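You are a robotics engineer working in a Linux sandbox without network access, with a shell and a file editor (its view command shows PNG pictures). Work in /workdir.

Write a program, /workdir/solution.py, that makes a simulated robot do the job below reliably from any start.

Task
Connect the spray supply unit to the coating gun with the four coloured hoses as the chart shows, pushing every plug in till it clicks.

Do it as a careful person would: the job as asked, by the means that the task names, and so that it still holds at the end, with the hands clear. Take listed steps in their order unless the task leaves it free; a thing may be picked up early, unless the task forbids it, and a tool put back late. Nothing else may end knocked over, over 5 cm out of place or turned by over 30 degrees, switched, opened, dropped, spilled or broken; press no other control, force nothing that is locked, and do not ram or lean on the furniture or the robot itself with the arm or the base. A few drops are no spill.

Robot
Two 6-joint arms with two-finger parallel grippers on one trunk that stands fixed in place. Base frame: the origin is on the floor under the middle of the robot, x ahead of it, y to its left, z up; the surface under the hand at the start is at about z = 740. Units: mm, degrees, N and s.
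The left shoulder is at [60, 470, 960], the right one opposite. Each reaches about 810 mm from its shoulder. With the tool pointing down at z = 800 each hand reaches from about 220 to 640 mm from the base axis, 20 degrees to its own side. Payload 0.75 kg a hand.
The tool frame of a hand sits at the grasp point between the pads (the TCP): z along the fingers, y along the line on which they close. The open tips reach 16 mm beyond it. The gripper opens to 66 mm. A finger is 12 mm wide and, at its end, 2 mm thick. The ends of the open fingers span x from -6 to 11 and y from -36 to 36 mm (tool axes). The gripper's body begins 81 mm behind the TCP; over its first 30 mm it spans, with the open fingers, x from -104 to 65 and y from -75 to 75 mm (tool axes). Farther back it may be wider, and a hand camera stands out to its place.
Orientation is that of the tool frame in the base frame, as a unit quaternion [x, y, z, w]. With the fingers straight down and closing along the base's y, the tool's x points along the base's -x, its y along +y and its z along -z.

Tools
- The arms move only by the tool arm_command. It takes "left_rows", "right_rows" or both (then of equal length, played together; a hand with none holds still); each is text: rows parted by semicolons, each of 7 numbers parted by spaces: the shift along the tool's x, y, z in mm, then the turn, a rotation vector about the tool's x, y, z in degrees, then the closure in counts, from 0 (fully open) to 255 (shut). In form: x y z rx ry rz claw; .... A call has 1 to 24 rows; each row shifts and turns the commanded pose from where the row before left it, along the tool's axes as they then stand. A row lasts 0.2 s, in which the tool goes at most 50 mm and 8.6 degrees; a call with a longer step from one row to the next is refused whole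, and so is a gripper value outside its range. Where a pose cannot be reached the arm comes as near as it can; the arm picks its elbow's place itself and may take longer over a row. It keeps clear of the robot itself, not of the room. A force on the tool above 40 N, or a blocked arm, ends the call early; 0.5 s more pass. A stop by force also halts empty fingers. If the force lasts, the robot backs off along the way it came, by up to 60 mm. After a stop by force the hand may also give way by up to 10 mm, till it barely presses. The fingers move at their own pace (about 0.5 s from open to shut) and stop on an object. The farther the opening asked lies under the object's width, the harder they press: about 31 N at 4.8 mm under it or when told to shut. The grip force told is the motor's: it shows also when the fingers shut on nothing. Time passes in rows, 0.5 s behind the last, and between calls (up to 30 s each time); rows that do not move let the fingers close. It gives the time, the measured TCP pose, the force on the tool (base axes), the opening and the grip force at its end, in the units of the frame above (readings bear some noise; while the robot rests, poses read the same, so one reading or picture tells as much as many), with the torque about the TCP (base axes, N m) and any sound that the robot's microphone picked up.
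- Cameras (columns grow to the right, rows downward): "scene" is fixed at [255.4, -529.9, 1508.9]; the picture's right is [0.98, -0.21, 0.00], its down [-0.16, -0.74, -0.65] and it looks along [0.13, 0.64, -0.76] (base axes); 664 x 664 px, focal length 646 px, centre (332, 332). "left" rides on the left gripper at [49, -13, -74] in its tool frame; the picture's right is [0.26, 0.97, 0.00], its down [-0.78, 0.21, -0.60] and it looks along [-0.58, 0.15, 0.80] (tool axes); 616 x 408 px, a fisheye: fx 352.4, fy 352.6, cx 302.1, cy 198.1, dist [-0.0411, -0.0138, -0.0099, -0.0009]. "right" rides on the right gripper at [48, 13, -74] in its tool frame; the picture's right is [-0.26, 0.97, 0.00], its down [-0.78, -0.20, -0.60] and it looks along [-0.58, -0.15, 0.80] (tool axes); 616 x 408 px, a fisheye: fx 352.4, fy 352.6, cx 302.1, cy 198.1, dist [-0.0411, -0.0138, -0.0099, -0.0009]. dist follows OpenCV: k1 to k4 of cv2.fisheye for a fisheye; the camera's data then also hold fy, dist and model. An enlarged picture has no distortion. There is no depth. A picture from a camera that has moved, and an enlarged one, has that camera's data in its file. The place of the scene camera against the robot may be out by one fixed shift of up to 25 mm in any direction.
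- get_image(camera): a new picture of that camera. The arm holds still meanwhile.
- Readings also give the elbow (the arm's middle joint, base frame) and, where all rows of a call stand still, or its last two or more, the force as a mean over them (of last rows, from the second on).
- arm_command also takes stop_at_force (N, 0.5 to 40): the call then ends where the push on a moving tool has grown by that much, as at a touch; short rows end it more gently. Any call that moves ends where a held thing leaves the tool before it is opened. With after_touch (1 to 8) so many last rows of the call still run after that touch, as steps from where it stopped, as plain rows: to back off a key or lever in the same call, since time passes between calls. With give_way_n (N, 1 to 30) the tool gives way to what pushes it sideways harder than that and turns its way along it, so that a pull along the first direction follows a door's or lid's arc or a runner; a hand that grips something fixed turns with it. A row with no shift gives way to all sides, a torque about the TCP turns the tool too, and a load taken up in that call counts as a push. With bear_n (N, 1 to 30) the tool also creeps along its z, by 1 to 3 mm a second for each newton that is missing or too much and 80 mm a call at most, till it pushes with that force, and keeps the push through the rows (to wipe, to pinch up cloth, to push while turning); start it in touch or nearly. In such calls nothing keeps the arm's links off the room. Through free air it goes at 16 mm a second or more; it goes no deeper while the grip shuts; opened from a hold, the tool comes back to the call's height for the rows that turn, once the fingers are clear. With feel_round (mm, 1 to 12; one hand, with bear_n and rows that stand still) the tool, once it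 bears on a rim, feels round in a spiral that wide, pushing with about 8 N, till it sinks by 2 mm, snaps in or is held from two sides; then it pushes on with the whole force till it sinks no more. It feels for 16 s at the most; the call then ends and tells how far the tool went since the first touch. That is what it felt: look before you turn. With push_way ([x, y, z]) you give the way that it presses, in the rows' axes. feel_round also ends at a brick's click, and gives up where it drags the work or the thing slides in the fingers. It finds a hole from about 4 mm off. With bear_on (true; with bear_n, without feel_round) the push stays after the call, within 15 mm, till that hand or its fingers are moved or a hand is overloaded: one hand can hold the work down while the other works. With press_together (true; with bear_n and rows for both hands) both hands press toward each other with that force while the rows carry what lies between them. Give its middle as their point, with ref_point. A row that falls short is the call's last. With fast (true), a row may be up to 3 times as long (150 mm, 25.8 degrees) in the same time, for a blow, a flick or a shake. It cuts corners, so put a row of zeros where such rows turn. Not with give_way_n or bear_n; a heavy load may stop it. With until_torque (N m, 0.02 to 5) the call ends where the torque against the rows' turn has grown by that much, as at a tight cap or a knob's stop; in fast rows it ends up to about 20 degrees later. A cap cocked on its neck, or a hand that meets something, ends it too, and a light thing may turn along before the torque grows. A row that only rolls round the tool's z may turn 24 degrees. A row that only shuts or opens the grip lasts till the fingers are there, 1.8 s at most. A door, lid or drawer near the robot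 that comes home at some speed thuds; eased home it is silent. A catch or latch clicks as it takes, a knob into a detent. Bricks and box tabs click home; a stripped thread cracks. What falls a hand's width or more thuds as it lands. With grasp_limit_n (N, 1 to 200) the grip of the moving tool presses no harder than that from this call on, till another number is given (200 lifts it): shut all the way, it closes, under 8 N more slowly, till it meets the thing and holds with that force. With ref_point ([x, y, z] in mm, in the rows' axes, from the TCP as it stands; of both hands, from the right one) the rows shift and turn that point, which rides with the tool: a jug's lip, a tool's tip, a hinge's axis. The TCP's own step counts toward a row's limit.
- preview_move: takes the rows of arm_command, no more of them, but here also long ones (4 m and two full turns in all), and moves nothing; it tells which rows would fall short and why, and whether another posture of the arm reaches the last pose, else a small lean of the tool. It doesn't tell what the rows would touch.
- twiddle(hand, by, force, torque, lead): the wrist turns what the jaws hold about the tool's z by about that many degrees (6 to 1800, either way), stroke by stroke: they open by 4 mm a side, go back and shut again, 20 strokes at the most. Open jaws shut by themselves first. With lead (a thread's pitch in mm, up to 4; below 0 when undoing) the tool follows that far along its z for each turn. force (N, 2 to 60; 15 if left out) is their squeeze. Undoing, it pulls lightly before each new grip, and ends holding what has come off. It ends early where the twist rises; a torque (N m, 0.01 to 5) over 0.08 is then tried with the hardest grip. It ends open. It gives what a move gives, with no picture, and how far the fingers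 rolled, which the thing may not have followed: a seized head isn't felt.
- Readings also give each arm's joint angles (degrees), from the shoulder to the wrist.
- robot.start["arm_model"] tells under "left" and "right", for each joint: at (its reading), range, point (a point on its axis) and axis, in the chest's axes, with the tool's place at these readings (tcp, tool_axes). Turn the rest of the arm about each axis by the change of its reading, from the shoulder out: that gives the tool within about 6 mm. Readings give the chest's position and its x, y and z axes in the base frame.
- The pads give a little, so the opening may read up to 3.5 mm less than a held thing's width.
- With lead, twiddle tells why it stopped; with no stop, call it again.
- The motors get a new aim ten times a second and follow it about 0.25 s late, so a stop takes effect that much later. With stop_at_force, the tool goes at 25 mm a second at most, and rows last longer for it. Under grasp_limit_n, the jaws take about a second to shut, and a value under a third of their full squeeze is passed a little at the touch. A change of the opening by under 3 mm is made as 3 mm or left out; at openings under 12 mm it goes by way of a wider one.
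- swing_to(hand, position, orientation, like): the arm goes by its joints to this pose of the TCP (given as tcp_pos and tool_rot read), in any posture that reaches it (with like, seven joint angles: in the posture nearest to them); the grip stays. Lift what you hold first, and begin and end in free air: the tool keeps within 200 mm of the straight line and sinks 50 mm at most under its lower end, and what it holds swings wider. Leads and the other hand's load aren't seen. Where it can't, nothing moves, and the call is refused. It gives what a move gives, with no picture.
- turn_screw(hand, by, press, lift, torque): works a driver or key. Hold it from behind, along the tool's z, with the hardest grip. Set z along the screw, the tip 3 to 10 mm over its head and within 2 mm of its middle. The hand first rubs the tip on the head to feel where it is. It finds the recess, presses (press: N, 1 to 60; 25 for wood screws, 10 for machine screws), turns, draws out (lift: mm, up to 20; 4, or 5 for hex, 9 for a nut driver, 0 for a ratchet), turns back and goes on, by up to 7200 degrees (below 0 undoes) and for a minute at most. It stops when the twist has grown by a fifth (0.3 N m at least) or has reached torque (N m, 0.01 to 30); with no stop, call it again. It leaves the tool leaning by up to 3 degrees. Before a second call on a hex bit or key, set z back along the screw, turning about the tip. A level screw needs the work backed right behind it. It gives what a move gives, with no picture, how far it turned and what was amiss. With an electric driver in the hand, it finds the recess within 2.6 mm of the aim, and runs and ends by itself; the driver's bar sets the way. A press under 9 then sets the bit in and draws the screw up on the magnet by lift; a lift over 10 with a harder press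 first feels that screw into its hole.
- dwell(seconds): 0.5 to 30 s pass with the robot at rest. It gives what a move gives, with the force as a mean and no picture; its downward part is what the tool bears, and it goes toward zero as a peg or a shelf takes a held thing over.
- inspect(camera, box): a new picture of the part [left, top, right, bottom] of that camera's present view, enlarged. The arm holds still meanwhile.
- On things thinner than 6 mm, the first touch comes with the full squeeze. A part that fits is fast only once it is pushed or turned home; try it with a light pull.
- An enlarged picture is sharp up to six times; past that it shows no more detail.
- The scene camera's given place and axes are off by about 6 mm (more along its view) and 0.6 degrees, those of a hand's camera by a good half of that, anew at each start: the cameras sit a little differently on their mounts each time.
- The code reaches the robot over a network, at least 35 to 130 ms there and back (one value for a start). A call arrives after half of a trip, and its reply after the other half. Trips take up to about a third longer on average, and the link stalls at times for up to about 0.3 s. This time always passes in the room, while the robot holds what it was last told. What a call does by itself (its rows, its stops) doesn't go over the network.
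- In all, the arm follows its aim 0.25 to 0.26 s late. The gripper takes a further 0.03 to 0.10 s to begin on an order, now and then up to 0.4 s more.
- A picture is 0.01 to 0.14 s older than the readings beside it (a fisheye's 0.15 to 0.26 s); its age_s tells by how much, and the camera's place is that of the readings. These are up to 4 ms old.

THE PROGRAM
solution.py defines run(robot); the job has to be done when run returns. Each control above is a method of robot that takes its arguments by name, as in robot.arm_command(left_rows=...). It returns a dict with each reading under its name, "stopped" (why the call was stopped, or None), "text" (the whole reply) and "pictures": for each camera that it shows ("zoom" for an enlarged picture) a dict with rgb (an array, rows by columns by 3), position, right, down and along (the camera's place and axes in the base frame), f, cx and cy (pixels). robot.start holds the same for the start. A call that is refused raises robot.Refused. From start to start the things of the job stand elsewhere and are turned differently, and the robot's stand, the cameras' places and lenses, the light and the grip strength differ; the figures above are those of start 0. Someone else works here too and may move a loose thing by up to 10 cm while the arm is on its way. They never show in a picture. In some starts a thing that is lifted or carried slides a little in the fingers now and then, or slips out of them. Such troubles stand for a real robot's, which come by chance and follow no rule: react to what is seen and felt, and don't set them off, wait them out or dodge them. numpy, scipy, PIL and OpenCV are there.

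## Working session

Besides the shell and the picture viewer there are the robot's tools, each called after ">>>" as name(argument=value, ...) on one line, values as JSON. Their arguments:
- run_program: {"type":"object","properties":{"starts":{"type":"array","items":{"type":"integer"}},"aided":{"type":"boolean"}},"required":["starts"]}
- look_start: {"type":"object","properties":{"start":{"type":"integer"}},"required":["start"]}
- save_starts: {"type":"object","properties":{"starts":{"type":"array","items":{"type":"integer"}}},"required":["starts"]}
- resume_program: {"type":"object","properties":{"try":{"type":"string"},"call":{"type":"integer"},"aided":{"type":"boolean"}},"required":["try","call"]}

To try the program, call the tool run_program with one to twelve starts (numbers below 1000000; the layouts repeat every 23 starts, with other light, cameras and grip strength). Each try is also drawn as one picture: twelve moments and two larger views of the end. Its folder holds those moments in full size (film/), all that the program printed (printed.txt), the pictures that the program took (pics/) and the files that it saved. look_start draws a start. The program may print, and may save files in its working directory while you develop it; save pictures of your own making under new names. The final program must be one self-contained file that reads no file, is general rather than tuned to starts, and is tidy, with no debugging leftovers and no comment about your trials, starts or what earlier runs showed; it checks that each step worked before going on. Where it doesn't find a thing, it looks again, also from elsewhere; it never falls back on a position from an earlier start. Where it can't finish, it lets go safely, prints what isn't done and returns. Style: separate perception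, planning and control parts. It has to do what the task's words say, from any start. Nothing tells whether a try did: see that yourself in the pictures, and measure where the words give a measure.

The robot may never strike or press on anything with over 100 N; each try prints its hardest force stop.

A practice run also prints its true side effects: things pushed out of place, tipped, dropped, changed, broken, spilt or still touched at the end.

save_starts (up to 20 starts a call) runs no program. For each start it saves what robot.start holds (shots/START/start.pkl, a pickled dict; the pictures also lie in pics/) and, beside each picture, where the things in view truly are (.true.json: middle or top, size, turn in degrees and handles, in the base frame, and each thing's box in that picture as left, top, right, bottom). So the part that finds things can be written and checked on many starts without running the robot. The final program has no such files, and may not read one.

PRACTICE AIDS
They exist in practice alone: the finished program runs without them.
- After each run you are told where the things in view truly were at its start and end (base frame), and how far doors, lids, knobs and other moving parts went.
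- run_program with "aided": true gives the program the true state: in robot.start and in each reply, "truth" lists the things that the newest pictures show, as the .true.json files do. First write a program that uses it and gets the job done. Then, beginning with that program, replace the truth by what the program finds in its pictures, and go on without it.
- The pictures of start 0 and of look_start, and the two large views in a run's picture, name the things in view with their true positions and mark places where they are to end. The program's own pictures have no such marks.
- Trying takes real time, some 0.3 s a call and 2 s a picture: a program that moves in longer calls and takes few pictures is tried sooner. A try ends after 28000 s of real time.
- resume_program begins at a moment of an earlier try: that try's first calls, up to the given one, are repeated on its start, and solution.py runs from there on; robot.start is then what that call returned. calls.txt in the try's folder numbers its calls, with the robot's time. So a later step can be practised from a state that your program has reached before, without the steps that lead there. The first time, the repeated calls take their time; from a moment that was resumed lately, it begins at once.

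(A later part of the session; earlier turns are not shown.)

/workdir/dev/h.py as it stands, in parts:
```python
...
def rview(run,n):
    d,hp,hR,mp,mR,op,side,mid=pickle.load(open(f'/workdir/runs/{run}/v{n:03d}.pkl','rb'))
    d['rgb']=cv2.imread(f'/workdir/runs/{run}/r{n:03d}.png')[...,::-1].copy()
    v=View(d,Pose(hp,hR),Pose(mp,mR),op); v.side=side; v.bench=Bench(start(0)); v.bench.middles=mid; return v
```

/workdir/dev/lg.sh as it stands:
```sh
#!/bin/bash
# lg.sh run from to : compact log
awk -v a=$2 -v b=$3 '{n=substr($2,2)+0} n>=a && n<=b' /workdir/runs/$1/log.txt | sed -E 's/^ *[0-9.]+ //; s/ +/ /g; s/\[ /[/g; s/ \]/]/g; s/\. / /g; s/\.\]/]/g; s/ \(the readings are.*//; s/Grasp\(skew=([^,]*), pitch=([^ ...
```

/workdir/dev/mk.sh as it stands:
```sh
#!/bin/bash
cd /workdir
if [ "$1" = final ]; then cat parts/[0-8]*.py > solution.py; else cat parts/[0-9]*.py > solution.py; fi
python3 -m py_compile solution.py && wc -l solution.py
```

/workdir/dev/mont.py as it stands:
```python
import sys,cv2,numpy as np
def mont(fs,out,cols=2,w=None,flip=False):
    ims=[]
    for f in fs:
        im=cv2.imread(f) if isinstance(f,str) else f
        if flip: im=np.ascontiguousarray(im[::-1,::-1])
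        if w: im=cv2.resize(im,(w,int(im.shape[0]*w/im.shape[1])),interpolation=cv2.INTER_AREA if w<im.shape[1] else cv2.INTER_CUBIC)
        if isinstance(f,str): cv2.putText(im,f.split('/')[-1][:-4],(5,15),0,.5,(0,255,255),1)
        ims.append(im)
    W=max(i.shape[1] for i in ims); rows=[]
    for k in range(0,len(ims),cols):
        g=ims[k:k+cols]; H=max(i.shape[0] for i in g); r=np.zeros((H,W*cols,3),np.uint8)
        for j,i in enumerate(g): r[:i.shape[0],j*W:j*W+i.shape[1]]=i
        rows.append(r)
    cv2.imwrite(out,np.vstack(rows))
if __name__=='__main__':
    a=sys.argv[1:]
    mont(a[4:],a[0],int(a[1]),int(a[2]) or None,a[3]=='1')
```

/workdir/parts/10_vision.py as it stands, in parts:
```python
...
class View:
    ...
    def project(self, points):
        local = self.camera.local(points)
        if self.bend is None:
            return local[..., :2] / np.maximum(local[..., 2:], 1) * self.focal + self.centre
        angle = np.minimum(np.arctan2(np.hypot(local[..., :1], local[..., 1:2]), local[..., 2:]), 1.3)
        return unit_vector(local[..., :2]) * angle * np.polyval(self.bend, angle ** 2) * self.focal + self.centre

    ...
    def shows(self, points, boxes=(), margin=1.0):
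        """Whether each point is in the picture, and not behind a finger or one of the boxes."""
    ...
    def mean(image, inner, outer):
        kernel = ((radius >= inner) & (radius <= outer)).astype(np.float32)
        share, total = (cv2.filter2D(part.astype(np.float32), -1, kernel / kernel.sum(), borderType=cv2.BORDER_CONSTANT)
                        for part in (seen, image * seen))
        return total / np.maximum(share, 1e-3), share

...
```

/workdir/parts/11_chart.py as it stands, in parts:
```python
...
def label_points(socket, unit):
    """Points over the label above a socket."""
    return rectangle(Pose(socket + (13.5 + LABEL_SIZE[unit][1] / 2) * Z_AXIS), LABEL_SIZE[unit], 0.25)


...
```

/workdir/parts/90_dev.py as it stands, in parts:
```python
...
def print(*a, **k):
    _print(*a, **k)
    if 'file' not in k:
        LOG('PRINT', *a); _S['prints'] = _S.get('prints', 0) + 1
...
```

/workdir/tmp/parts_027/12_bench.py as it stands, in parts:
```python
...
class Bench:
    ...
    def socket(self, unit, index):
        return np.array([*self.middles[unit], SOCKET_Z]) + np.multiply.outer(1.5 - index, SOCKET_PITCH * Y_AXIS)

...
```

>>> run_program(starts=[69,72,73,74,75,76,79,82,84,86,88,90], aided=true)

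```text
start 69: the program ran to its end; ended at 116 s after 70 calls; force stops 0; side effects: none; picture: runs/031_start69/film.png
truly, at the start (base frame, mm): blue spray hose middle [459.0, 17.0, 744.0]; blue hose plug middle [479.0, 273.0, 747.0], turned -5.0 degrees; blue hose plug middle [439.0, -240.0, 747.0], turned 176.0 degrees; yellow spray hose middle [299.0, 88.0, 744.0]; yellow hose plug middle [302.0, 345.0, 747.0], turned -1.0 degrees; yellow hose plug middle [296.0, -169.0, 747.0], turned 179.0 degrees; red spray hose middle [431.0, 92.0, 744.0]; red hose plug middle [444.0, 348.0, 747.0], turned 2.0 degrees; red hose plug middle [408.0, -164.0, 747.0], turned 177.0 degrees; white spray hose middle [401.0, 160.0, 746.0]; white hose plug middle [369.0, 415.0, 748.0], turned -178.0 degrees; white hose plug middle [468.0, -86.0, 748.0], turned 19.0 degrees
truly, at the end (base frame, mm): blue spray hose middle [459.0, 17.0, 744.0]; blue hose plug middle [479.0, 273.0, 747.0], turned -5.0 degrees; blue hose plug middle [439.0, -239.0, 749.0], turned 176.0 degrees; yellow spray hose middle [364.0, 194.0, 746.0]; yellow hose plug middle [407.0, 447.0, 747.0], turned -4.0 degrees; yellow hose plug middle [301.0, -55.0, 749.0], turned 164.0 degrees; red spray hose middle [431.0, 92.0, 744.0]; red hose plug middle [444.0, 348.0, 747.0], turned 2.0 degrees; red hose plug middle [408.0, -164.0, 747.0], turned 177.0 degrees; white spray hose middle [401.0, 160.0, 746.0]; white hose plug middle [368.0, 414.0, 750.0], turned -178.0 degrees; white hose plug middle [467.0, -87.0, 749.0], turned 19.0 degrees; basket top plate middle [402.0, -450.0, 752.0], turned -90.0 degrees; basket frame middle [492.0, -620.0, 788.0], turned -90.0 degrees; brass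 basket nut middle [512.0, -480.0, 746.0], turned 90.0 degrees; brass basket nut middle [512.0, -425.0, 746.0], turned 90.0 degrees
Traceback (most recent call last):
  File "solution.py", line 1905, in run
    else: _run(robot)
          ~~~~^^^^^^^
  File "solution.py", line 1747, in run
    job.work()
    ~~~~~~~~^^
  File "solution.py", line 1739, in work
    self.connect_all()
    ~~~~~~~~~~~~~~~~^^
  File "solution.py", line 1706, in connect_all
    self.connect(link, only_shift)
    ~~~~~~~~~~~~^^^^^^^^^^^^^^^^^^
  File "solution.py", line 1785, in g
    r = f(*a, **k)
  File "solution.py", line 1784, in g
    if before: before(*a, **k)
               ~~~~~~^^^^^^^^^
  File "solution.py", line 1841, in <lambda>
    _wrap(Job, 'connect', before=lambda j, l, s: LOG('CONNECT', l, l.tries, 'PRESHIFT' * s))
                                                                            ~~~~~~~~~~~^~~
TypeError: can't multiply sequence by non-int of type 'numpy.bool'

real 289 s from 18:16:35, sim 116 s, 70 calls {'arm_command': array([ 35. , 137.1]), 'get_image': array([23. , 96.6]), 'inspect': array([ 8. , 28.9]), 'preview_move': array([2. , 1.7]), 'swing_to': array([2. , 3.8])}

start 72: the program ran to its end; ended at 77 s after 43 calls; force stops 0; side effects: none; picture: runs/031_start72/film.png
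truly, at the start (base frame, mm): blue spray hose middle [353.0, 1.0, 747.0]; blue hose plug middle [385.0, 255.0, 748.0], turned -7.0 degrees; blue hose plug middle [344.0, -256.0, 748.0], turned -177.0 degrees; yellow spray hose middle [351.0, 8.0, 746.0]; yellow hose plug middle [292.0, 257.0, 747.0], turned 10.0 degrees; yellow hose plug middle [425.0, -238.0, 748.0], turned -163.0 degrees; red spray hose middle [459.0, 102.0, 744.0]; red hose plug middle [407.0, 353.0, 747.0], turned 12.0 degrees; red hose plug middle [512.0, -149.0, 747.0], turned -168.0 degrees; white spray hose middle [358.0, 72.0, 746.0]; white hose plug middle [334.0, 328.0, 747.0], turned 6.0 degrees; white hose plug middle [361.0, -183.0, 748.0], turned 175.0 degrees
truly, at the end (base frame, mm): blue spray hose middle [353.0, 1.0, 747.0]; blue hose plug middle [385.0, 255.0, 748.0], turned -7.0 degrees; blue hose plug middle [344.0, -256.0, 748.0], turned -177.0 degrees; yellow spray hose middle [351.0, 8.0, 746.0]; yellow hose plug middle [292.0, 257.0, 747.0], turned 10.0 degrees; yellow hose plug middle [425.0, -238.0, 748.0], turned -163.0 degrees; red spray hose middle [459.0, 102.0, 744.0]; red hose plug middle [407.0, 353.0, 747.0], turned 12.0 degrees; white spray hose middle [358.0, 72.0, 746.0]; white hose plug middle [334.0, 328.0, 747.0], turned 6.0 degrees; white hose plug middle [361.0, -183.0, 748.0], turned 175.0 degrees; basket top plate middle [402.0, -450.0, 752.0], turned -90.0 degrees; basket frame middle [492.0, -620.0, 788.0], turned -90.0 degrees; brass basket nut middle [512.0, -480.0, 746.0], turned 90.0 degrees; brass basket nut middle [512.0, -425.0, 746.0], turned 90.0 degrees; brass basket nut middle [512.0, -370.0, 746.0], turned 90.0 degrees
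Traceback (most recent call last):
  File "solution.py", line 1905, in run
    else: _run(robot)
          ~~~~^^^^^^^
  File "solution.py", line 1747, in run
    job.work()
    ~~~~~~~~^^
  File "solution.py", line 1739, in work
    self.connect_all()
    ~~~~~~~~~~~~~~~~^^
  File "solution.py", line 1706, in connect_all
    self.connect(link, only_shift)
    ~~~~~~~~~~~~^^^^^^^^^^^^^^^^^^
  File "solution.py", line 1785, in g
    r = f(*a, **k)
  File "solution.py", line 1784, in g
    if before: before(*a, **k)
               ~~~~~~^^^^^^^^^
  File "solution.py", line 1841, in <lambda>
    _wrap(Job, 'connect', before=lambda j, l, s: LOG('CONNECT', l, l.tries, 'PRESHIFT' * s))
                                                                            ~~~~~~~~~~~^~~
TypeError: can't multiply sequence by non-int of type 'numpy.bool'

real 211 s from 18:16:47, sim 77 s, 43 calls {'arm_command': array([21. , 97.7]), 'get_image': array([18. , 83.7]), 'inspect': array([ 4., 14.])}

start 73: the program ran to its end; ended at 106 s after 60 calls; force stops 0; side effects: none; picture: runs/031_start73/film.png
truly, at the start (base frame, mm): blue spray hose middle [484.0, 142.0, 748.0]; blue hose plug middle [447.0, 396.0, 748.0], turned -164.0 degrees; blue hose plug middle [493.0, -114.0, 747.0], turned -2.0 degrees; yellow spray hose middle [301.0, 146.0, 744.0]; yellow hose plug middle [306.0, 402.0, 747.0], turned -1.0 degrees; yellow hose plug middle [296.0, -111.0, 747.0], turned 179.0 degrees; red spray hose middle [402.0, 58.0, 744.0]; red hose plug middle [413.0, 315.0, 747.0], turned -2.0 degrees; red hose plug middle [391.0, -198.0, 747.0], turned 178.0 degrees; white spray hose middle [450.0, 237.0, 744.0]; white hose plug middle [482.0, 492.0, 747.0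], turned -7.0 degrees; white hose plug middle [432.0, -19.0, 747.0], turned -179.0 degrees
truly, at the end (base frame, mm): blue spray hose middle [484.0, 142.0, 748.0]; blue hose plug middle [447.0, 396.0, 748.0], turned -164.0 degrees; blue hose plug middle [493.0, -114.0, 747.0], turned -2.0 degrees; yellow spray hose middle [344.0, 248.0, 744.0]; yellow hose plug middle [377.0, 503.0, 747.0], turned -2.0 degrees; yellow hose plug middle [298.0, -4.0, 749.0], turned 169.0 degrees; red spray hose middle [402.0, 58.0, 744.0]; red hose plug middle [413.0, 315.0, 747.0], turned -2.0 degrees; red hose plug middle [391.0, -198.0, 747.0], turned 178.0 degrees; white spray hose middle [450.0, 237.0, 744.0]; white hose plug middle [482.0, 492.0, 747.0], turned -7.0 degrees; white hose plug middle [432.0, -19.0, 747.0], turned -179.0 degrees; basket top plate middle [402.0, -400.0, 752.0], turned -90.0 degrees; basket frame middle [492.0, -570.0, 788.0], turned -90.0 degrees; glass basket tube middle [422.0, -723.0, 787.0], turned -90.0 degrees; brass basket nut middle [512.0, -430.0, 746.0], turned 90.0 degrees
Traceback (most recent call last):
  File "solution.py", line 1905, in run
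    else: _run(robot)
          ~~~~^^^^^^^
  File "solution.py", line 1747, in run
    job.work()
    ~~~~~~~~^^
  File "solution.py", line 1739, in work
    self.connect_all()
    ~~~~~~~~~~~~~~~~^^
  File "solution.py", line 1706, in connect_all
    self.connect(link, only_shift)
    ~~~~~~~~~~~~^^^^^^^^^^^^^^^^^^
  File "solution.py", line 1785, in g
    r = f(*a, **k)
  File "solution.py", line 1784, in g
    if before: before(*a, **k)
               ~~~~~~^^^^^^^^^
  File "solution.py", line 1841, in <lambda>
    _wrap(Job, 'connect', before=lambda j, l, s: LOG('CONNECT', l, l.tries, 'PRESHIFT' * s))
                                                                            ~~~~~~~~~~~^~~
TypeError: can't multiply sequence by non-int of type 'numpy.bool'

real 276 s from 18:15:39, sim 106 s, 60 calls {'arm_command': array([ 31. , 130.7]), 'get_image': array([19. , 99.3]), 'inspect': array([ 6. , 19.6]), 'preview_move': array([2. , 1.7]), 'swing_to': array([2. , 4.2])}

start 74: the program ran to its end; ended at 36 s after 25 calls; force stops 0; side effects: none; picture: runs/031_start74/film.png
truly, at the start (base frame, mm): blue spray hose middle [334.0, 65.0, 744.0]; blue hose plug middle [355.0, 321.0, 747.0], turned -1.0 degrees; blue hose plug middle [289.0, -187.0, 747.0], turned 167.0 degrees; yellow spray hose middle [240.0, 134.0, 744.0]; yellow hose plug middle [244.0, 390.0, 747.0], turned -1.0 degrees; yellow hose plug middle [236.0, -123.0, 747.0], turned 179.0 degrees; red spray hose middle [410.0, 226.0, 747.0]; red hose plug middle [447.0, 479.0, 748.0], turned 1.0 degrees; red hose plug middle [338.0, -21.0, 748.0], turned 168.0 degrees; white spray hose middle [412.0, 143.0, 744.0]; white hose plug middle [399.0, 399.0, 747.0], turned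 3.0 degrees; white hose plug middle [426.0, -114.0, 747.0], turned -177.0 degrees
truly, at the end (base frame, mm): blue spray hose middle [334.0, 65.0, 744.0]; blue hose plug middle [355.0, 321.0, 747.0], turned -1.0 degrees; blue hose plug middle [289.0, -187.0, 747.0], turned 167.0 degrees; yellow spray hose middle [240.0, 134.0, 744.0]; yellow hose plug middle [244.0, 390.0, 747.0], turned -1.0 degrees; yellow hose plug middle [236.0, -123.0, 747.0], turned 179.0 degrees; red spray hose middle [410.0, 226.0, 747.0]; red hose plug middle [447.0, 479.0, 748.0], turned 1.0 degrees; red hose plug middle [338.0, -21.0, 748.0], turned 168.0 degrees; white spray hose middle [412.0, 143.0, 744.0]; white hose plug middle [399.0, 399.0, 747.0], turned 3.0 degrees; white hose plug middle [426.0, -114.0, 747.0], turned -177.0 degrees; basket top plate middle [352.0, -400.0, 752.0], turned -90.0 degrees; basket frame middle [442.0, -570.0, 788.0], turned -90.0 degrees; brass basket nut middle [462.0, -430.0, 746.0], turned 90.0 degrees; glass basket tube middle [372.0, -723.0, 787.0], turned -90.0 degrees
Given up: the labels of the supply unit could not be read
real 99 s from 18:15:41, sim 36 s, 25 calls {'arm_command': array([11. , 40.5]), 'get_image': array([ 9. , 38.2]), 'inspect': array([ 5., 16.])}

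start 75: the program ran to its end; ended at 109 s after 65 calls; force stops 0; side effects: none; picture: runs/031_start75/film.png
truly, at the start (base frame, mm): blue spray hose middle [412.0, 41.0, 744.0]; blue hose plug middle [393.0, 297.0, 747.0], turned 4.0 degrees; blue hose plug middle [431.0, -215.0, 747.0], turned -176.0 degrees; yellow spray hose middle [228.0, 93.0, 744.0]; yellow hose plug middle [227.0, 350.0, 747.0], turned 0.0 degrees; yellow hose plug middle [229.0, -164.0, 747.0], turned -180.0 degrees; red spray hose middle [379.0, 172.0, 744.0]; red hose plug middle [373.0, 429.0, 747.0], turned 1.0 degrees; red hose plug middle [384.0, -84.0, 747.0], turned -179.0 degrees; white spray hose middle [270.0, 158.0, 744.0]; white hose plug middle [265.0, 415.0, 747.0], turned 1.0 degrees; white hose plug middle [275.0, -99.0, 747.0], turned -179.0 degrees; hose chart middle [691.0, 194.0, 885.0], turned -87.0 degrees
truly, at the end (base frame, mm): blue spray hose middle [412.0, 41.0, 744.0]; blue hose plug middle [393.0, 297.0, 747.0], turned 4.0 degrees; blue hose plug middle [431.0, -215.0, 747.0], turned -176.0 degrees; yellow spray hose middle [286.0, 195.0, 746.0]; yellow hose plug middle [325.0, 449.0, 749.0], turned -5.0 degrees; yellow hose plug middle [233.0, -56.0, 749.0], turned 168.0 degrees; red spray hose middle [379.0, 172.0, 744.0]; red hose plug middle [373.0, 429.0, 747.0], turned 1.0 degrees; red hose plug middle [384.0, -84.0, 747.0], turned -179.0 degrees; white spray hose middle [270.0, 158.0, 744.0]; white hose plug middle [265.0, 415.0, 747.0], turned 1.0 degrees; white hose plug middle [275.0, -99.0, 747.0], turned -179.0 degrees; basket top plate middle [352.0, -450.0, 752.0], turned -90.0 degrees; basket frame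 middle [442.0, -620.0, 788.0], turned -90.0 degrees; brass basket nut middle [462.0, -480.0, 746.0], turned 90.0 degrees; brass basket nut middle [462.0, -425.0, 746.0], turned 90.0 degrees
Traceback (most recent call last):
  File "solution.py", line 1905, in run
    else: _run(robot)
          ~~~~^^^^^^^
  File "solution.py", line 1747, in run
    job.work()
    ~~~~~~~~^^
  File "solution.py", line 1739, in work
    self.connect_all()
    ~~~~~~~~~~~~~~~~^^
  File "solution.py", line 1706, in connect_all
    self.connect(link, only_shift)
    ~~~~~~~~~~~~^^^^^^^^^^^^^^^^^^
  File "solution.py", line 1785, in g
    r = f(*a, **k)
  File "solution.py", line 1784, in g
    if before: before(*a, **k)
               ~~~~~~^^^^^^^^^
  File "solution.py", line 1841, in <lambda>
    _wrap(Job, 'connect', before=lambda j, l, s: LOG('CONNECT', l, l.tries, 'PRESHIFT' * s))
                                                                            ~~~~~~~~~~~^~~
TypeError: can't multiply sequence by non-int of type 'numpy.bool'

real 282 s from 18:14:43, sim 109 s, 65 calls {'arm_command': array([ 35. , 144.9]), 'get_image': array([20. , 91.9]), 'inspect': array([ 6. , 20.3]), 'preview_move': array([2., 2.]), 'swing_to': array([2. , 3.1])}

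start 76: the program ran to its end; ended at 105 s after 62 calls; force stops 0; side effects: none; picture: runs/031_start76/film.png
truly, at the start (base frame, mm): blue spray hose middle [396.0, -4.0, 744.0]; blue hose plug middle [336.0, 246.0, 747.0], turned 13.0 degrees; blue hose plug middle [454.0, -254.0, 747.0], turned -168.0 degrees; yellow spray hose middle [246.0, 45.0, 744.0]; yellow hose plug middle [233.0, 301.0, 747.0], turned 3.0 degrees; yellow hose plug middle [258.0, -212.0, 747.0], turned -177.0 degrees; red spray hose middle [437.0, 102.0, 745.0]; red hose plug middle [429.0, 359.0, 747.0], turned 6.0 degrees; red hose plug middle [418.0, -153.0, 748.0], turned 171.0 degrees; white spray hose middle [304.0, 45.0, 744.0]; white hose plug middle [291.0, 301.0, 747.0], turned 3.0 degrees; white hose plug middle [316.0, -212.0, 747.0], turned -177.0 degrees; hose chart middle [717.0, 28.0, 885.0], turned -86.0 degrees; brass basket nut middle [462.0, -420.0, 746.0], turned 90.0 degrees
truly, at the end (base frame, mm): blue spray hose middle [396.0, -4.0, 744.0]; blue hose plug middle [336.0, 246.0, 747.0], turned 13.0 degrees; blue hose plug middle [454.0, -254.0, 747.0], turned -168.0 degrees; yellow spray hose middle [300.0, 36.0, 746.0]; yellow hose plug middle [228.0, 282.0, 749.0], turned 16.0 degrees; yellow hose plug middle [356.0, -213.0, 747.0], turned -172.0 degrees; red spray hose middle [437.0, 102.0, 745.0]; red hose plug middle [429.0, 359.0, 747.0], turned 6.0 degrees; red hose plug middle [418.0, -153.0, 748.0], turned 171.0 degrees; white spray hose middle [304.0, 45.0, 744.0]; white hose plug middle [291.0, 301.0, 747.0], turned 3.0 degrees; white hose plug middle [316.0, -212.0, 747.0], turned -177.0 degrees; basket top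 plate middle [352.0, -500.0, 752.0], turned -90.0 degrees; basket hanger rod middle [537.0, -500.0, 790.0], turned 90.0 degrees; hanger stand middle [537.0, -500.0, 753.0], turned -90.0 degrees; hose chart middle [717.0, 28.0, 885.0], turned -86.0 degrees
Traceback (most recent call last):
  File "solution.py", line 1905, in run
    else: _run(robot)
          ~~~~^^^^^^^
  File "solution.py", line 1747, in run
    job.work()
    ~~~~~~~~^^
  File "solution.py", line 1739, in work
    self.connect_all()
    ~~~~~~~~~~~~~~~~^^
  File "solution.py", line 1706, in connect_all
    self.connect(link, only_shift)
    ~~~~~~~~~~~~^^^^^^^^^^^^^^^^^^
  File "solution.py", line 1785, in g
    r = f(*a, **k)
  File "solution.py", line 1784, in g
    if before: before(*a, **k)
               ~~~~~~^^^^^^^^^
  File "solution.py", line 1841, in <lambda>
    _wrap(Job, 'connect', before=lambda j, l, s: LOG('CONNECT', l, l.tries, 'PRESHIFT' * s))
                                                                            ~~~~~~~~~~~^~~
TypeError: can't multiply sequence by non-int of type 'numpy.bool'

real 278 s from 18:14:45, sim 105 s, 62 calls {'arm_command': array([ 33., 142.]), 'get_image': array([20. , 92.9]), 'inspect': array([ 6., 18.]), 'preview_move': array([1. , 0.9]), 'swing_to': array([2. , 4.4])}

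start 79: the program ran to its end; ended at 76 s after 43 calls; force stops 0; side effects: none; picture: runs/031_start79/film.png
truly, at the start (base frame, mm): blue spray hose middle [413.0, 298.0, 745.0]; blue hose plug middle [355.0, 548.0, 747.0], turned 10.0 degrees; blue hose plug middle [484.0, 51.0, 747.0], turned -162.0 degrees; yellow spray hose middle [304.0, 84.0, 744.0]; yellow hose plug middle [288.0, 340.0, 747.0], turned 4.0 degrees; yellow hose plug middle [321.0, -172.0, 747.0], turned -175.0 degrees; red spray hose middle [404.0, 154.0, 744.0]; red hose plug middle [470.0, 402.0, 747.0], turned -15.0 degrees; red hose plug middle [377.0, -100.0, 747.0], turned -175.0 degrees; white spray hose middle [319.0, 267.0, 744.0]; white hose plug middle [289.0, 522.0, 747.0], turned 7.0 degrees; white hose plug middle [341.0, 11.0, 747.0], turned -178.0 degrees; basket frame middle [492.0, -520.0, 788.0], turned -90.0 degrees; basket top plate middle [402.0, -350.0, 752.0], turned -90.0 degrees; glass basket tube middle [422.0, -673.0, 787.0], turned -90.0 degrees; basket hanger rod middle [587.0, -350.0, 790.0], turned 90.0 degrees
truly, at the end (base frame, mm): blue spray hose middle [413.0, 298.0, 745.0]; blue hose plug middle [355.0, 548.0, 747.0], turned 10.0 degrees; blue hose plug middle [484.0, 51.0, 747.0], turned -162.0 degrees; yellow spray hose middle [304.0, 84.0, 744.0]; yellow hose plug middle [288.0, 340.0, 747.0], turned 4.0 degrees; yellow hose plug middle [321.0, -172.0, 747.0], turned -175.0 degrees; red spray hose middle [404.0, 154.0, 744.0]; red hose plug middle [470.0, 402.0, 747.0], turned -15.0 degrees; red hose plug middle [377.0, -100.0, 747.0], turned -175.0 degrees; white spray hose middle [319.0, 267.0, 744.0];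 white hose plug middle [289.0, 522.0, 747.0], turned 7.0 degrees; white hose plug middle [341.0, 11.0, 747.0], turned -178.0 degrees; basket frame middle [492.0, -520.0, 788.0], turned -90.0 degrees; basket top plate middle [402.0, -350.0, 752.0], turned -90.0 degrees; glass basket tube middle [482.0, -673.0, 787.0], turned -90.0 degrees; brass basket nut middle [512.0, -380.0, 746.0], turned 90.0 degrees
Traceback (most recent call last):
  File "solution.py", line 1905, in run
    else: _run(robot)
          ~~~~^^^^^^^
  File "solution.py", line 1747, in run
    job.work()
    ~~~~~~~~^^
  File "solution.py", line 1739, in work
    self.connect_all()
    ~~~~~~~~~~~~~~~~^^
  File "solution.py", line 1706, in connect_all
    self.connect(link, only_shift)
    ~~~~~~~~~~~~^^^^^^^^^^^^^^^^^^
  File "solution.py", line 1785, in g
    r = f(*a, **k)
  File "solution.py", line 1784, in g
    if before: before(*a, **k)
               ~~~~~~^^^^^^^^^
  File "solution.py", line 1841, in <lambda>
    _wrap(Job, 'connect', before=lambda j, l, s: LOG('CONNECT', l, l.tries, 'PRESHIFT' * s))
                                                                            ~~~~~~~~~~~^~~
TypeError: can't multiply sequence by non-int of type 'numpy.bool'

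real 205 s from 18:15:40, sim 76 s, 43 calls {'arm_command': array([21. , 88.4]), 'get_image': array([18. , 85.7]), 'inspect': array([ 4. , 15.9])}

start 82: the program ran to its end; ended at 107 s after 64 calls; force stops 0; side effects: none; picture: runs/031_start82/film.png
truly, at the start (base frame, mm): blue spray hose middle [421.0, 43.0, 744.0]; blue hose plug middle [460.0, 296.0, 747.0], turned -7.0 degrees; blue hose plug middle [404.0, -214.0, 747.0], turned -179.0 degrees; yellow spray hose middle [285.0, 130.0, 744.0]; yellow hose plug middle [289.0, 387.0, 747.0], turned -1.0 degrees; yellow hose plug middle [282.0, -126.0, 747.0], turned 179.0 degrees; red spray hose middle [430.0, 75.0, 746.0]; red hose plug middle [393.0, 329.0, 748.0], turned 6.0 degrees; red hose plug middle [485.0, -176.0, 748.0], turned -170.0 degrees; white spray hose middle [394.0, 202.0, 744.0]; white hose plug middle [455.0, 452.0, 747.0], turned -14.0 degrees; white hose plug middle [334.0, -47.0, 747.0], turned 166.0 degrees
truly, at the end (base frame, mm): blue spray hose middle [421.0, 43.0, 744.0]; blue hose plug middle [460.0, 296.0, 747.0], turned -7.0 degrees; blue hose plug middle [404.0, -214.0, 747.0], turned -179.0 degrees; yellow spray hose middle [337.0, 193.0, 744.0]; yellow hose plug middle [378.0, 447.0, 747.0], turned -3.0 degrees; yellow hose plug middle [281.0, -57.0, 749.0], turned 166.0 degrees; red spray hose middle [430.0, 75.0, 746.0]; red hose plug middle [393.0, 329.0, 748.0], turned 6.0 degrees; white spray hose middle [394.0, 202.0, 744.0]; white hose plug middle [455.0, 452.0, 747.0], turned -14.0 degrees; white hose plug middle [334.0, -47.0, 747.0], turned 166.0 degrees; basket top plate middle [402.0, -450.0, 752.0], turned -90.0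 degrees; basket frame middle [492.0, -620.0, 788.0], turned -90.0 degrees; brass basket nut middle [512.0, -480.0, 746.0], turned 90.0 degrees; brass basket nut middle [512.0, -425.0, 746.0], turned 90.0 degrees; brass basket nut middle [512.0, -370.0, 746.0], turned 90.0 degrees
Traceback (most recent call last):
  File "solution.py", line 1905, in run
    else: _run(robot)
          ~~~~^^^^^^^
  File "solution.py", line 1747, in run
    job.work()
    ~~~~~~~~^^
  File "solution.py", line 1739, in work
    self.connect_all()
    ~~~~~~~~~~~~~~~~^^
  File "solution.py", line 1706, in connect_all
    self.connect(link, only_shift)
    ~~~~~~~~~~~~^^^^^^^^^^^^^^^^^^
  File "solution.py", line 1785, in g
    r = f(*a, **k)
  File "solution.py", line 1784, in g
    if before: before(*a, **k)
               ~~~~~~^^^^^^^^^
  File "solution.py", line 1841, in <lambda>
    _wrap(Job, 'connect', before=lambda j, l, s: LOG('CONNECT', l, l.tries, 'PRESHIFT' * s))
                                                                            ~~~~~~~~~~~^~~
TypeError: can't multiply sequence by non-int of type 'numpy.bool'

real 277 s from 18:16:47, sim 107 s, 64 calls {'arm_command': array([ 33. , 137.3]), 'get_image': array([21. , 94.4]), 'inspect': array([ 6. , 21.3]), 'preview_move': array([2. , 1.8]), 'swing_to': array([2. , 3.1])}

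start 84: the program ran to its end; ended at 102 s after 56 calls; force stops 0; side effects: none; picture: runs/031_start84/film.png
truly, at the start (base frame, mm): blue spray hose middle [475.0, -82.0, 744.0]; blue hose plug middle [454.0, 172.0, 747.0], turned -3.0 degrees; blue hose plug middle [512.0, -335.0, 747.0], turned -173.0 degrees; yellow spray hose middle [320.0, -52.0, 744.0]; yellow hose plug middle [291.0, 203.0, 747.0], turned 6.0 degrees; yellow hose plug middle [348.0, -308.0, 747.0], turned -174.0 degrees; red spray hose middle [486.0, 82.0, 745.0]; red hose plug middle [513.0, 337.0, 747.0], turned -5.0 degrees; red hose plug middle [424.0, -163.0, 748.0], turned 156.0 degrees; white spray hose middle [376.0, -32.0, 744.0]; white hose plug middle [347.0, 223.0, 747.0], turned 6.0 degrees; white hose plug middle [405.0, -287.0, 747.0], turned -174.0 degrees
truly, at the end (base frame, mm): blue spray hose middle [475.0, -82.0, 744.0]; blue hose plug middle [454.0, 172.0, 747.0], turned -3.0 degrees; blue hose plug middle [512.0, -335.0, 747.0], turned -173.0 degrees; yellow spray hose middle [320.0, -52.0, 744.0]; yellow hose plug middle [291.0, 203.0, 747.0], turned 6.0 degrees; yellow hose plug middle [348.0, -308.0, 747.0], turned -174.0 degrees; red spray hose middle [486.0, 82.0, 745.0]; red hose plug middle [513.0, 337.0, 747.0], turned -5.0 degrees; red hose plug middle [424.0, -163.0, 748.0], turned 156.0 degrees; white spray hose middle [376.0, -32.0, 744.0]; white hose plug middle [347.0, 223.0, 747.0], turned 6.0 degrees; white hose plug middle [405.0, -287.0, 747.0], turned -174.0 degrees; basket top plate middle [402.0, -550.0, 752.0], turned -90.0 degrees; brass basket nut middle [512.0, -525.0, 746.0], turned 90.0 degrees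; brass basket nut middle [512.0, -470.0, 746.0], turned 90.0 degrees; brass basket nut middle [512.0, -580.0, 746.0], turned 90.0 degrees
Traceback (most recent call last):
  File "solution.py", line 1905, in run
    else: _run(robot)
          ~~~~^^^^^^^
  File "solution.py", line 1747, in run
    job.work()
    ~~~~~~~~^^
  File "solution.py", line 1739, in work
    self.connect_all()
    ~~~~~~~~~~~~~~~~^^
  File "solution.py", line 1706, in connect_all
    self.connect(link, only_shift)
    ~~~~~~~~~~~~^^^^^^^^^^^^^^^^^^
  File "solution.py", line 1785, in g
    r = f(*a, **k)
  File "solution.py", line 1784, in g
    if before: before(*a, **k)
               ~~~~~~^^^^^^^^^
  File "solution.py", line 1841, in <lambda>
    _wrap(Job, 'connect', before=lambda j, l, s: LOG('CONNECT', l, l.tries, 'PRESHIFT' * s))
                                                                            ~~~~~~~~~~~^~~
TypeError: can't multiply sequence by non-int of type 'numpy.bool'

real 256 s from 18:16:40, sim 102 s, 56 calls {'arm_command': array([ 28. , 124.3]), 'get_image': array([23., 95.]), 'inspect': array([ 5. , 18.4])}

start 86: the program ran to its end; ended at 82 s after 51 calls; force stops 0; side effects: none; picture: runs/031_start86/film.png
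truly, at the start (base frame, mm): blue spray hose middle [437.0, -92.0, 744.0]; blue hose plug middle [474.0, 162.0, 747.0], turned 0.0 degrees; blue hose plug middle [388.0, -345.0, 747.0], turned 174.0 degrees; yellow spray hose middle [307.0, -36.0, 745.0]; yellow hose plug middle [355.0, 205.0, 748.0], turned -29.0 degrees; yellow hose plug middle [342.0, -287.0, 747.0], turned -165.0 degrees; red spray hose middle [412.0, -72.0, 745.0]; red hose plug middle [404.0, 183.0, 747.0], turned -3.0 degrees; red hose plug middle [435.0, -328.0, 747.0], turned -175.0 degrees; white spray hose middle [322.0, 77.0, 744.0]; white hose plug middle [284.0, 329.0, 747.0], turned 2.0 degrees; white hose plug middle [392.0, -169.0, 747.0], turned -161.0 degrees
truly, at the end (base frame, mm): blue spray hose middle [437.0, -92.0, 744.0]; blue hose plug middle [474.0, 162.0, 747.0], turned 0.0 degrees; blue hose plug middle [388.0, -345.0, 747.0], turned 174.0 degrees; yellow spray hose middle [307.0, -36.0, 745.0]; yellow hose plug middle [355.0, 205.0, 748.0], turned -29.0 degrees; yellow hose plug middle [342.0, -287.0, 747.0], turned -165.0 degrees; red spray hose middle [412.0, -72.0, 745.0]; red hose plug middle [404.0, 183.0, 747.0], turned -3.0 degrees; white spray hose middle [322.0, 77.0, 744.0]; white hose plug middle [284.0, 329.0, 747.0], turned 2.0 degrees; white hose plug middle [392.0, -169.0, 747.0], turned -161.0 degrees; basket top plate middle [402.0, -550.0, 752.0], turned -90.0 degrees; brass basket nut middle [512.0, -525.0, 746.0], turned 90.0 degrees; brass basket nut middle [512.0, -470.0, 746.0], turned 90.0 degrees; brass basket nut middle [512.0, -580.0, 746.0], turned 90.0 degrees; basket hanger rod middle [587.0, -550.0, 790.0], turned 90.0 degrees
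Traceback (most recent call last):
  File "solution.py", line 1905, in run
    else: _run(robot)
          ~~~~^^^^^^^
  File "solution.py", line 1747, in run
    job.work()
    ~~~~~~~~^^
  File "solution.py", line 1739, in work
    self.connect_all()
    ~~~~~~~~~~~~~~~~^^
  File "solution.py", line 1706, in connect_all
    self.connect(link, only_shift)
    ~~~~~~~~~~~~^^^^^^^^^^^^^^^^^^
  File "solution.py", line 1785, in g
    r = f(*a, **k)
  File "solution.py", line 1784, in g
    if before: before(*a, **k)
               ~~~~~~^^^^^^^^^
  File "solution.py", line 1841, in <lambda>
    _wrap(Job, 'connect', before=lambda j, l, s: LOG('CONNECT', l, l.tries, 'PRESHIFT' * s))
                                                                            ~~~~~~~~~~~^~~
TypeError: can't multiply sequence by non-int of type 'numpy.bool'

real 216 s from 18:14:39, sim 81 s, 51 calls {'arm_command': array([24. , 92.3]), 'get_image': array([21., 88.]), 'inspect': array([ 6. , 17.8])}

start 88: the program ran to its end; ended at 162 s after 94 calls; force stops 0; side effects: none; picture: runs/031_start88/film.png
truly, at the start (base frame, mm): blue spray hose middle [382.0, 134.0, 748.0]; blue hose plug middle [336.0, 383.0, 748.0], turned 23.0 degrees; blue hose plug middle [371.0, -120.0, 748.0], turned 177.0 degrees; yellow spray hose middle [246.0, 128.0, 744.0]; yellow hose plug middle [236.0, 385.0, 747.0], turned 2.0 degrees; yellow hose plug middle [256.0, -128.0, 747.0], turned -178.0 degrees; red spray hose middle [417.0, -20.0, 745.0]; red hose plug middle [435.0, 229.0, 748.0], turned -19.0 degrees; red hose plug middle [452.0, -272.0, 748.0], turned -170.0 degrees; white spray hose middle [344.0, 105.0, 744.0]; white hose plug middle [398.0, 356.0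, 747.0], turned -12.0 degrees; white hose plug middle [297.0, -147.0, 747.0], turned 169.0 degrees; hose chart middle [711.0, -34.0, 885.0], turned -92.0 degrees
truly, at the end (base frame, mm): blue spray hose middle [382.0, 134.0, 748.0]; blue hose plug middle [336.0, 383.0, 748.0], turned 23.0 degrees; blue hose plug middle [371.0, -120.0, 748.0], turned 177.0 degrees; yellow spray hose middle [296.0, 82.0, 745.0]; yellow hose plug middle [235.0, 331.0, 749.0], turned 13.0 degrees; yellow hose plug middle [342.0, -169.0, 747.0], turned -174.0 degrees; red spray hose middle [417.0, -20.0, 745.0]; red hose plug middle [435.0, 229.0, 748.0], turned -19.0 degrees; red hose plug middle [452.0, -272.0, 748.0], turned -170.0 degrees; white spray hose middle [344.0, 105.0, 744.0]; white hose plug middle [398.0, 356.0, 747.0], turned -12.0 degrees; white hose plug middle [297.0, -147.0, 747.0], turned 169.0 degrees; brass basket nut middle [462.0, -420.0, 746.0], turned 90.0 degrees; basket top plate middle [352.0, -500.0, 752.0], turned -90.0 degrees; basket hanger rod middle [537.0, -500.0, 790.0], turned 90.0 degrees; hose chart middle [711.0, -34.0, 885.0], turned -92.0 degrees
Traceback (most recent call last):
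  File "solution.py", line 1905, in run
    else: _run(robot)
          ~~~~^^^^^^^
  File "solution.py", line 1747, in run
    job.work()
    ~~~~~~~~^^
  File "solution.py", line 1739, in work
    self.connect_all()
    ~~~~~~~~~~~~~~~~^^
  File "solution.py", line 1706, in connect_all
    self.connect(link, only_shift)
    ~~~~~~~~~~~~^^^^^^^^^^^^^^^^^^
  File "solution.py", line 1785, in g
    r = f(*a, **k)
  File "solution.py", line 1784, in g
    if before: before(*a, **k)
               ~~~~~~^^^^^^^^^
  File "solution.py", line 1841, in <lambda>
    _wrap(Job, 'connect', before=lambda j, l, s: LOG('CONNECT', l, l.tries, 'PRESHIFT' * s))
                                                                            ~~~~~~~~~~~^~~
TypeError: can't multiply sequence by non-int of type 'numpy.bool'

real 375 s from 18:15:30, sim 162 s, 94 calls {'arm_command': array([ 52. , 193.8]), 'get_image': array([ 33. , 135.5]), 'inspect': array([ 6. , 21.4]), 'preview_move': array([1. , 0.8]), 'swing_to': array([2. , 2.8])}

start 90: the program ran to its end; ended at 73 s after 43 calls; force stops 0; side effects: none; picture: runs/031_start90/film.png
truly, at the start (base frame, mm): blue spray hose middle [464.0, 115.0, 746.0]; blue hose plug middle [502.0, 367.0, 747.0], turned 2.0 degrees; blue hose plug middle [373.0, -122.0, 748.0], turned 153.0 degrees; yellow spray hose middle [323.0, -33.0, 744.0]; yellow hose plug middle [297.0, 223.0, 747.0], turned 6.0 degrees; yellow hose plug middle [349.0, -288.0, 747.0], turned -174.0 degrees; red spray hose middle [458.0, 11.0, 744.0]; red hose plug middle [451.0, 266.0, 747.0], turned 6.0 degrees; red hose plug middle [430.0, -242.0, 747.0], turned 172.0 degrees; white spray hose middle [418.0, 77.0, 744.0]; white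 hose plug middle [407.0, 333.0, 747.0], turned -1.0 degrees; white hose plug middle [455.0, -177.0, 748.0], turned -167.0 degrees
truly, at the end (base frame, mm): blue spray hose middle [464.0, 115.0, 746.0]; blue hose plug middle [502.0, 367.0, 747.0], turned 2.0 degrees; blue hose plug middle [373.0, -122.0, 748.0], turned 153.0 degrees; yellow spray hose middle [323.0, -33.0, 744.0]; yellow hose plug middle [297.0, 223.0, 747.0], turned 6.0 degrees; yellow hose plug middle [349.0, -288.0, 747.0], turned -174.0 degrees; red spray hose middle [458.0, 11.0, 744.0]; red hose plug middle [451.0, 266.0, 747.0], turned 6.0 degrees; red hose plug middle [430.0, -242.0, 747.0], turned 172.0 degrees; white spray hose middle [418.0, 77.0, 744.0]; white hose plug middle [407.0, 333.0, 747.0], turned -1.0 degrees; basket top plate middle [402.0, -500.0, 752.0], turned -90.0 degrees; brass basket nut middle [512.0, -475.0, 746.0], turned 90.0 degrees; brass basket nut middle [512.0, -530.0, 746.0], turned 90.0 degrees; brass basket nut middle [512.0, -420.0, 746.0], turned 90.0 degrees; basket frame middle [492.0, -670.0, 788.0], turned -90.0 degrees
Traceback (most recent call last):
  File "solution.py", line 1905, in run
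    else: _run(robot)
          ~~~~^^^^^^^
  File "solution.py", line 1747, in run
    job.work()
    ~~~~~~~~^^
  File "solution.py", line 1739, in work
    self.connect_all()
    ~~~~~~~~~~~~~~~~^^
  File "solution.py", line 1706, in connect_all
    self.connect(link, only_shift)
    ~~~~~~~~~~~~^^^^^^^^^^^^^^^^^^
  File "solution.py", line 1785, in g
    r = f(*a, **k)
  File "solution.py", line 1784, in g
    if before: before(*a, **k)
               ~~~~~~^^^^^^^^^
  File "solution.py", line 1841, in <lambda>
    _wrap(Job, 'connect', before=lambda j, l, s: LOG('CONNECT', l, l.tries, 'PRESHIFT' * s))
                                                                            ~~~~~~~~~~~^~~
TypeError: can't multiply sequence by non-int of type 'numpy.bool'

real 182 s from 18:14:43, sim 73 s, 43 calls {'arm_command': array([21. , 84.3]), 'get_image': array([18. , 72.7]), 'inspect': array([ 4. , 12.2])}
```

```bash
cd /workdir; sed -i "s/'PRESHIFT' \* s))/'PRESHIFT' * bool(s)))/" parts/90_dev.py; dev/mk.sh; for s in 69 72 73 75 76 79 82 84 86 88 90; do echo "$s L$((s%23)) $(grep crossings runs/031_start$s/log.txt | sed -E "s/.*crossings //; s/np.float64\(([-0-9]*)\.[0-9]*\)/\1/g; s/'([a-z])[a-z]*'/\1/g; s/, / /g" | tr '\n' ' ') | $(grep ' found ' runs/031_start$s/log.txt | awk '{printf "%s:%s ", substr($4,2), substr($5,1,1)}')"; done; W=150 dev/lg.sh 031_start74 0 30 | cut -c1-170; ls runs/031_start74/v*.jpg | xargs -n1 basename | tr '\n' ' '
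```

```text
1909 solution.py
69 L0 [] [(w r 10) (w b -46)] [(w r 12)] [] [] []  | 40:b 40:y 40:r 40:w 42:y 42:r 42:w 42:w 44:y 47:b 47:y 47:y 49:r 51:w 54:y 
72 L3 [] [(y b -8) (w y -71)] [(b w 87)] [(b w 98)] [] []  | 32:r 32:w 32:y 34:r 34:y 36:w 36:b 39:w 39:b 41:r 
73 L4 [] [] [] [] [(b w 359)] []  | 30:y 30:w 30:b 30:r 32:y 32:w 32:b 35:y 35:y 35:w 37:r 39:b 41:w 44:y 
75 L6 [] [] [] [] [] []  | 32:b 32:r 32:w 32:y 34:b 34:r 34:w 34:y 36:w 36:y 39:b 39:w 39:y 39:y 43:r 46:y 
76 L7 [] [(r b -108)] [] [] [] []  | 32:y 32:w 32:b 32:r 34:y 34:w 34:b 34:r 36:y 36:y 36:r 39:w 39:w 41:b 41:r 46:y 
79 L10 [] [] [] [(b r 275)] [] []  | 32:w 32:b 32:r 32:y 34:w 34:b 34:y 37:w 37:b 37:y 37:y 39:r 43:b 
82 L13 [] [] [(r b 122)] [(r b 106) (r w 229)] [(r w 227)] []  | 34:y 34:b 34:r 36:y 36:w 36:r 38:y 41:y 41:y 41:b 43:w 43:r 45:w 48:y 
84 L15 [] [(r b -64)] [(r b -66)] [] [] []  | 45:y 45:b 45:w 45:r 47:y 47:r 49:r 51:b 54:r 54:w 
86 L17 [] [(r b -147)] [] [] [(y w 117)] []  | 40:b 40:y 40:r 42:w 42:y 46:w 46:b 46:r 46:r 49:w 
88 L19 [] [] [(r b 92)] [(r b 89) (b r 150)] [(b r 148) (b w 274)] [(b w 271)]  | 44:r 44:b 44:w 44:y 46:r 46:b 46:w 46:y 48:b 48:y 51:r 51:y 51:y 55:b 66:w 68:w 73:w 76:y 
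90 L21 [] [(b w -32)] [(b r 36) (b w -39)] [(b r 47)] [] []  | 32:y 32:b 32:w 32:r 34:y 34:b 34:w 34:r 41:b 41:w 41:r 
#0 mount [48.1 -6.4 -72.6]
#0 row supply [447.6 361.4 447.6 314.9 447.6 270.5 447.6 223.9]
#1 r move [270 -500 990] [0 -0 0] err [0.6 1.2 -3.5] [1.4 0.3 0.1] F [2.6 1.8 7.6] open 66.0
#2 l move [299.6 247.2 990.7] [0 -0 0] err [-1.3 2.3 -2.7] [0.2 0.2 0.1] F [1.2 0.9 6.7] open 66.0
#3 mount [48.1 -6.4 -72.7]
#3 row supply [449.5 362.8 449.5 317.4 449.5 272.1 449.5 226.7]
#3 fit_ring v3 [453.2 364.3 786.4] guess [449.5 362.8 790.5] sup 0.54
#3 fit_ring v3 [450.8 317.5 789.4] guess [449.5 317.4 790.5] sup 0.57
#3 fit_ring v3 [451 272.1 789.1] guess [449.5 272.1 790.5] sup 0.55
#3 fit_ring v3 [451.2 226.7 789.1] guess [449.5 226.7 790.5] sup 0.58
#3 bench {'supply': array([459.1, 295.9])} left range(0, 4) off [-0 -0.1 -0.3 -0.6 -0.2 0.1] [-0 0 -0.1]
#4 l move [348.1 269.4 848.9] [0 25 0] err [2.3 -2.2 1.4] [0.2 0 -0.1] F [1.3 -1.4 7.8] open 66.0
#5 fit_ring v5 [455.9 318.4 794.7] guess [459.1 319.9 793.5] sup 0.66
#5 fit_ring v5 [454.7 273.7 795.4] guess [459.1 273.9 792.5] sup 0.64
#5 fit_ring v5 [455 229.3 795.1] guess [459.1 228.9 792.5] sup 0.64
#5 bench {'supply': array([461.6, 295.3])} left [1 2 3] off [-0 0 -0.2 -0.8 -0.7 0.2] [0.1 0 -0.1]
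#6 l move [380.6 375.2 892.9] [-60 10 0] err [1.3 3.1 -2.4] [0.3 -0.1 0.1] F [-12.4 1.5 -2.3] open 66.0
#7 fit_ring v7 [459 367.1 793] guess [461.6 365.3 788.5] sup 0.64
#7 fit_ring v7 [458.9 321.5 792.6] guess [461.6 318.3 788.5] sup 0.64
#7 fit_ring v7 [459.7 274.7 790.8] guess [461.6 271.3 787.5] sup 0.58
#7 fit_ring v7 [460.8 226.5 788.8] guess [461.6 224.3 787.5] sup 0.50
#7 bench {'supply': array([460 , 297.2])} left [0 1 2 3] off [0 0 -0 -0.7 -0.7 0.4] [0 0.4 -0.7]
#8 l move [421.8 189.9 892.9] [55 10 0] err [-0.6 -1.5 1.1] [0.3 -0.3 0.5] F [-12 11.8 -0.9] open 66.0
#9 fit_ring v9 [459.9 366.8 790.3] guess [460 367.2 789.5] sup 0.46
#9 fit_ring v9 [460.1 320.9 789.8] guess [460 321.2 789.5] sup 0.44
#9 fit_ring v9 [459.8 273.7 791] guess [460 275.2 789.5] sup 0.49
#9 fit_ring v9 [459.8 227.8 791] guess [460 228.2 789.5] sup 0.53
#9 bench {'supply': array([459.9, 296.7])} left [0 1 2 3] off [0.1 0 -0 -0.7 -0.7 0.4] [-0.1 0.4 -0.6]
#10 l move [276.9 270.7 931.2] [0 20 0] err [3.1 0.5 2.6] [-0.5 -1.1 -0.2] F [8.6 -9.5 -0.1] open 66.0
#13 l move [276.9 315.7 931.2] [0 20 0] err [-2 -0.9 1.9] [-0.3 -0.1 0.1] F [6.7 -9.2 -0.6] open 66.0
#16 l move [276.9 195.7 931.2] [0 20 0] err [-0.1 0.2 -0.6] [0.1 -0.1 -0.2] F [-5.4 11.3 -3] open 66.0
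#19 l move [276.9 365.7 931.2] [0 20 0] err [-1.5 0.6 -1.3] [-0.2 -0.2 0] F [8.5 -8.6 1.6] open 66.0
#22 l move [276.9 145.7 931.2] [0 20 0] err [-0.7 2.9 -0.8] [0.5 0.1 -0.2] F [-4.6 12.1 -2.6] open 66.0
#24 PRINT Given up: the labels of the supply unit could not be read
#25 l move [270 500 990] [0 -0 0] err [1.8 -0.7 0.7] [-1.1 -0.4 -0.1] F [-8.9 -2 -7] open 66.0
v000.jpg v003.jpg v005.jpg v007.jpg v009.jpg v011.jpg v012.jpg v014.jpg v015.jpg v017.jpg v018.jpg v020.jpg v021.jpg v023.jpg v024.jpg 
```

```bash
cd /workdir; python3 dev/mont.py tmp/m.png 5 336 0 runs/031_start74/v{011,012,015,018,021}.jpg runs/031_start88/v{053,055,057,066,068}.jpg; cd dev; python3 - <<'E'
from lay import *
for n in (12,15,18,21,24):
    v=rview('031_start74',n)
    areas=np.array([label_points(v.bench.socket('supply',i),'supply') for i in range(4)])
    px=v.project(areas)
    print(n,[ (round(v.shows(a).mean(),2)) for a in areas], px.reshape(-1,2).min(0), px.reshape(-1,2).max(0), v.rgb.shape)
E
cd ..; W=150 dev/lg.sh 031_start88 52 76 | grep -v crossings | cut -c1-110
```

```text
12 [np.float64(1.0), np.float64(1.0), np.float64(1.0), np.float64(1.0)] [ 15.07 227.04] [605.91 396.32] (616, 616, 3)
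15 [np.float64(1.0), np.float64(1.0), np.float64(1.0), np.float64(0.66)] [ 25.55 230.31] [613.97 394.62] (616, 616, 3)
18 [np.float64(0.0), np.float64(0.44), np.float64(1.0), np.float64(1.0)] [  9.97 225.77] [604.76 391.23] (616, 616, 3)
21 [np.float64(0.97), np.float64(1.0), np.float64(0.54), np.float64(0.0)] [ 38.8 239.7] [618.74 395.84] (616, 616, 3)
24 [np.float64(0.0), np.float64(0.0), np.float64(0.44), np.float64(1.0)] [  3.79 220.72] [596.65 383.62] (616, 616, 3)
#52 l move [265.3 198 975.7] [0 -18 0] err [-1.2 -0.9 -1.5] [0.9 0.5 -0] F [11.1 -11.5 2.8] open 65.9
#54 l move [265.3 313 975.7] [0 -18 0] err [-2.5 -1.1 1.5] [-0.3 0.2 -0.2] F [12.6 -7.7 0.7] open 65.9
#55 found v55 blue [334.3 384.7 748.5] head 113 match 0.95 TRUE [336.0, 383.0, 748.0] yaw 113.0 tilt 89 ERR [-
#56 l move [265.3 328 975.7] [0 -18 0] err [1 -0.5 0.7] [-0.5 0.2 -0] F [11.8 -8.2 0.2] open 65.9
#58 l move [265.3 213 975.7] [0 -18 0] err [0 -2.8 2.6] [-0.1 -0.2 -0.2] F [-10.4 11.3 -6.1] open 65.9
#60 l move [265.3 98 975.7] [0 -18 0] err [1.5 2 0.6] [0.3 -0.1 0.2] F [-11 16.1 -5.6] open 65.9
#62 l move [218.1 -17 953.7] [0 -6 0] err [0.3 0.9 -2.5] [0.4 -0.4 0.1] F [-4.9 18.5 -4.3] open 65.9
#64 l move [270 500 990] [0 -0 0] err [2.1 -1 0.2] [-0.9 -0.4 0.1] F [-10 -2.5 -6] open 65.9
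#65 r move [272.5 -57.4 967.3] [0 -18 0] err [-0 0.6 1.5] [-0.3 -1.1 0.2] F [-11.1 -18.1 -5] open 65.9
#66 found v66 white [311.6 -145.8 748.5] head -100 match 0.95 TRUE [297.0, -147.0, 747.0] yaw 259.0 tilt 90 ER
#67 r move [272.5 -172.4 967.3] [0 -18 0] err [-0.8 1.3 1.4] [-0.1 -0.6 0.2] F [9.8 12 1.5] open 65.9
#68 found v68 white [312.5 -145 748.5] head -99 match 0.95 TRUE [297.0, -147.0, 747.0] yaw 259.0 tilt 90 ERR [
#69 r move [272.5 -287.4 967.3] [0 -18 0] err [1.1 1.4 -0.5] [0.3 0.2 -0] F [12.2 8.7 -1.9] open 65.9
#71 r move [270 -500 990] [0 -0 0] err [-2.6 -0.1 0.2] [1.1 -0.2 -0.3] F [9.7 0.7 2.3] open 65.9
#72 l move [196.5 268 939.1] [0 -0 0] err [0.1 0.5 3.4] [-0.1 -1 -0.2] F [-4.8 10.3 -2.5] open 65.9
#73 found v73 white [398.1 358.5 748.4] head 75 match 0.78 TRUE [398.0, 356.0, 747.0] yaw 78.0 tilt 90 ERR [0.
#73 CONNECT yellow hose to socket 1 of the gun unit 1 PRESHIFT
#73 plan right G(0,0,0,0,26) cost 0.0 False 0
#74 l move [270 500 990] [0 -0 0] err [-0.2 -1.2 -3.9] [-1.4 0.5 0.2] F [-9.4 -3.2 -7.3] open 65.9
#75 r move [285.5 -80.1 843.1] [-90 -10 0] err [0.1 1.7 -1.3] [-0.2 -0.8 0.6] F [-6.9 -12.8 2.5] open 65.9
#76 found v76 yellow [271 -127.1 748.5] head -88 match 0.95 TRUE [256.0, -128.0, 747.0] yaw -88.0 tilt 90 ERR 
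```

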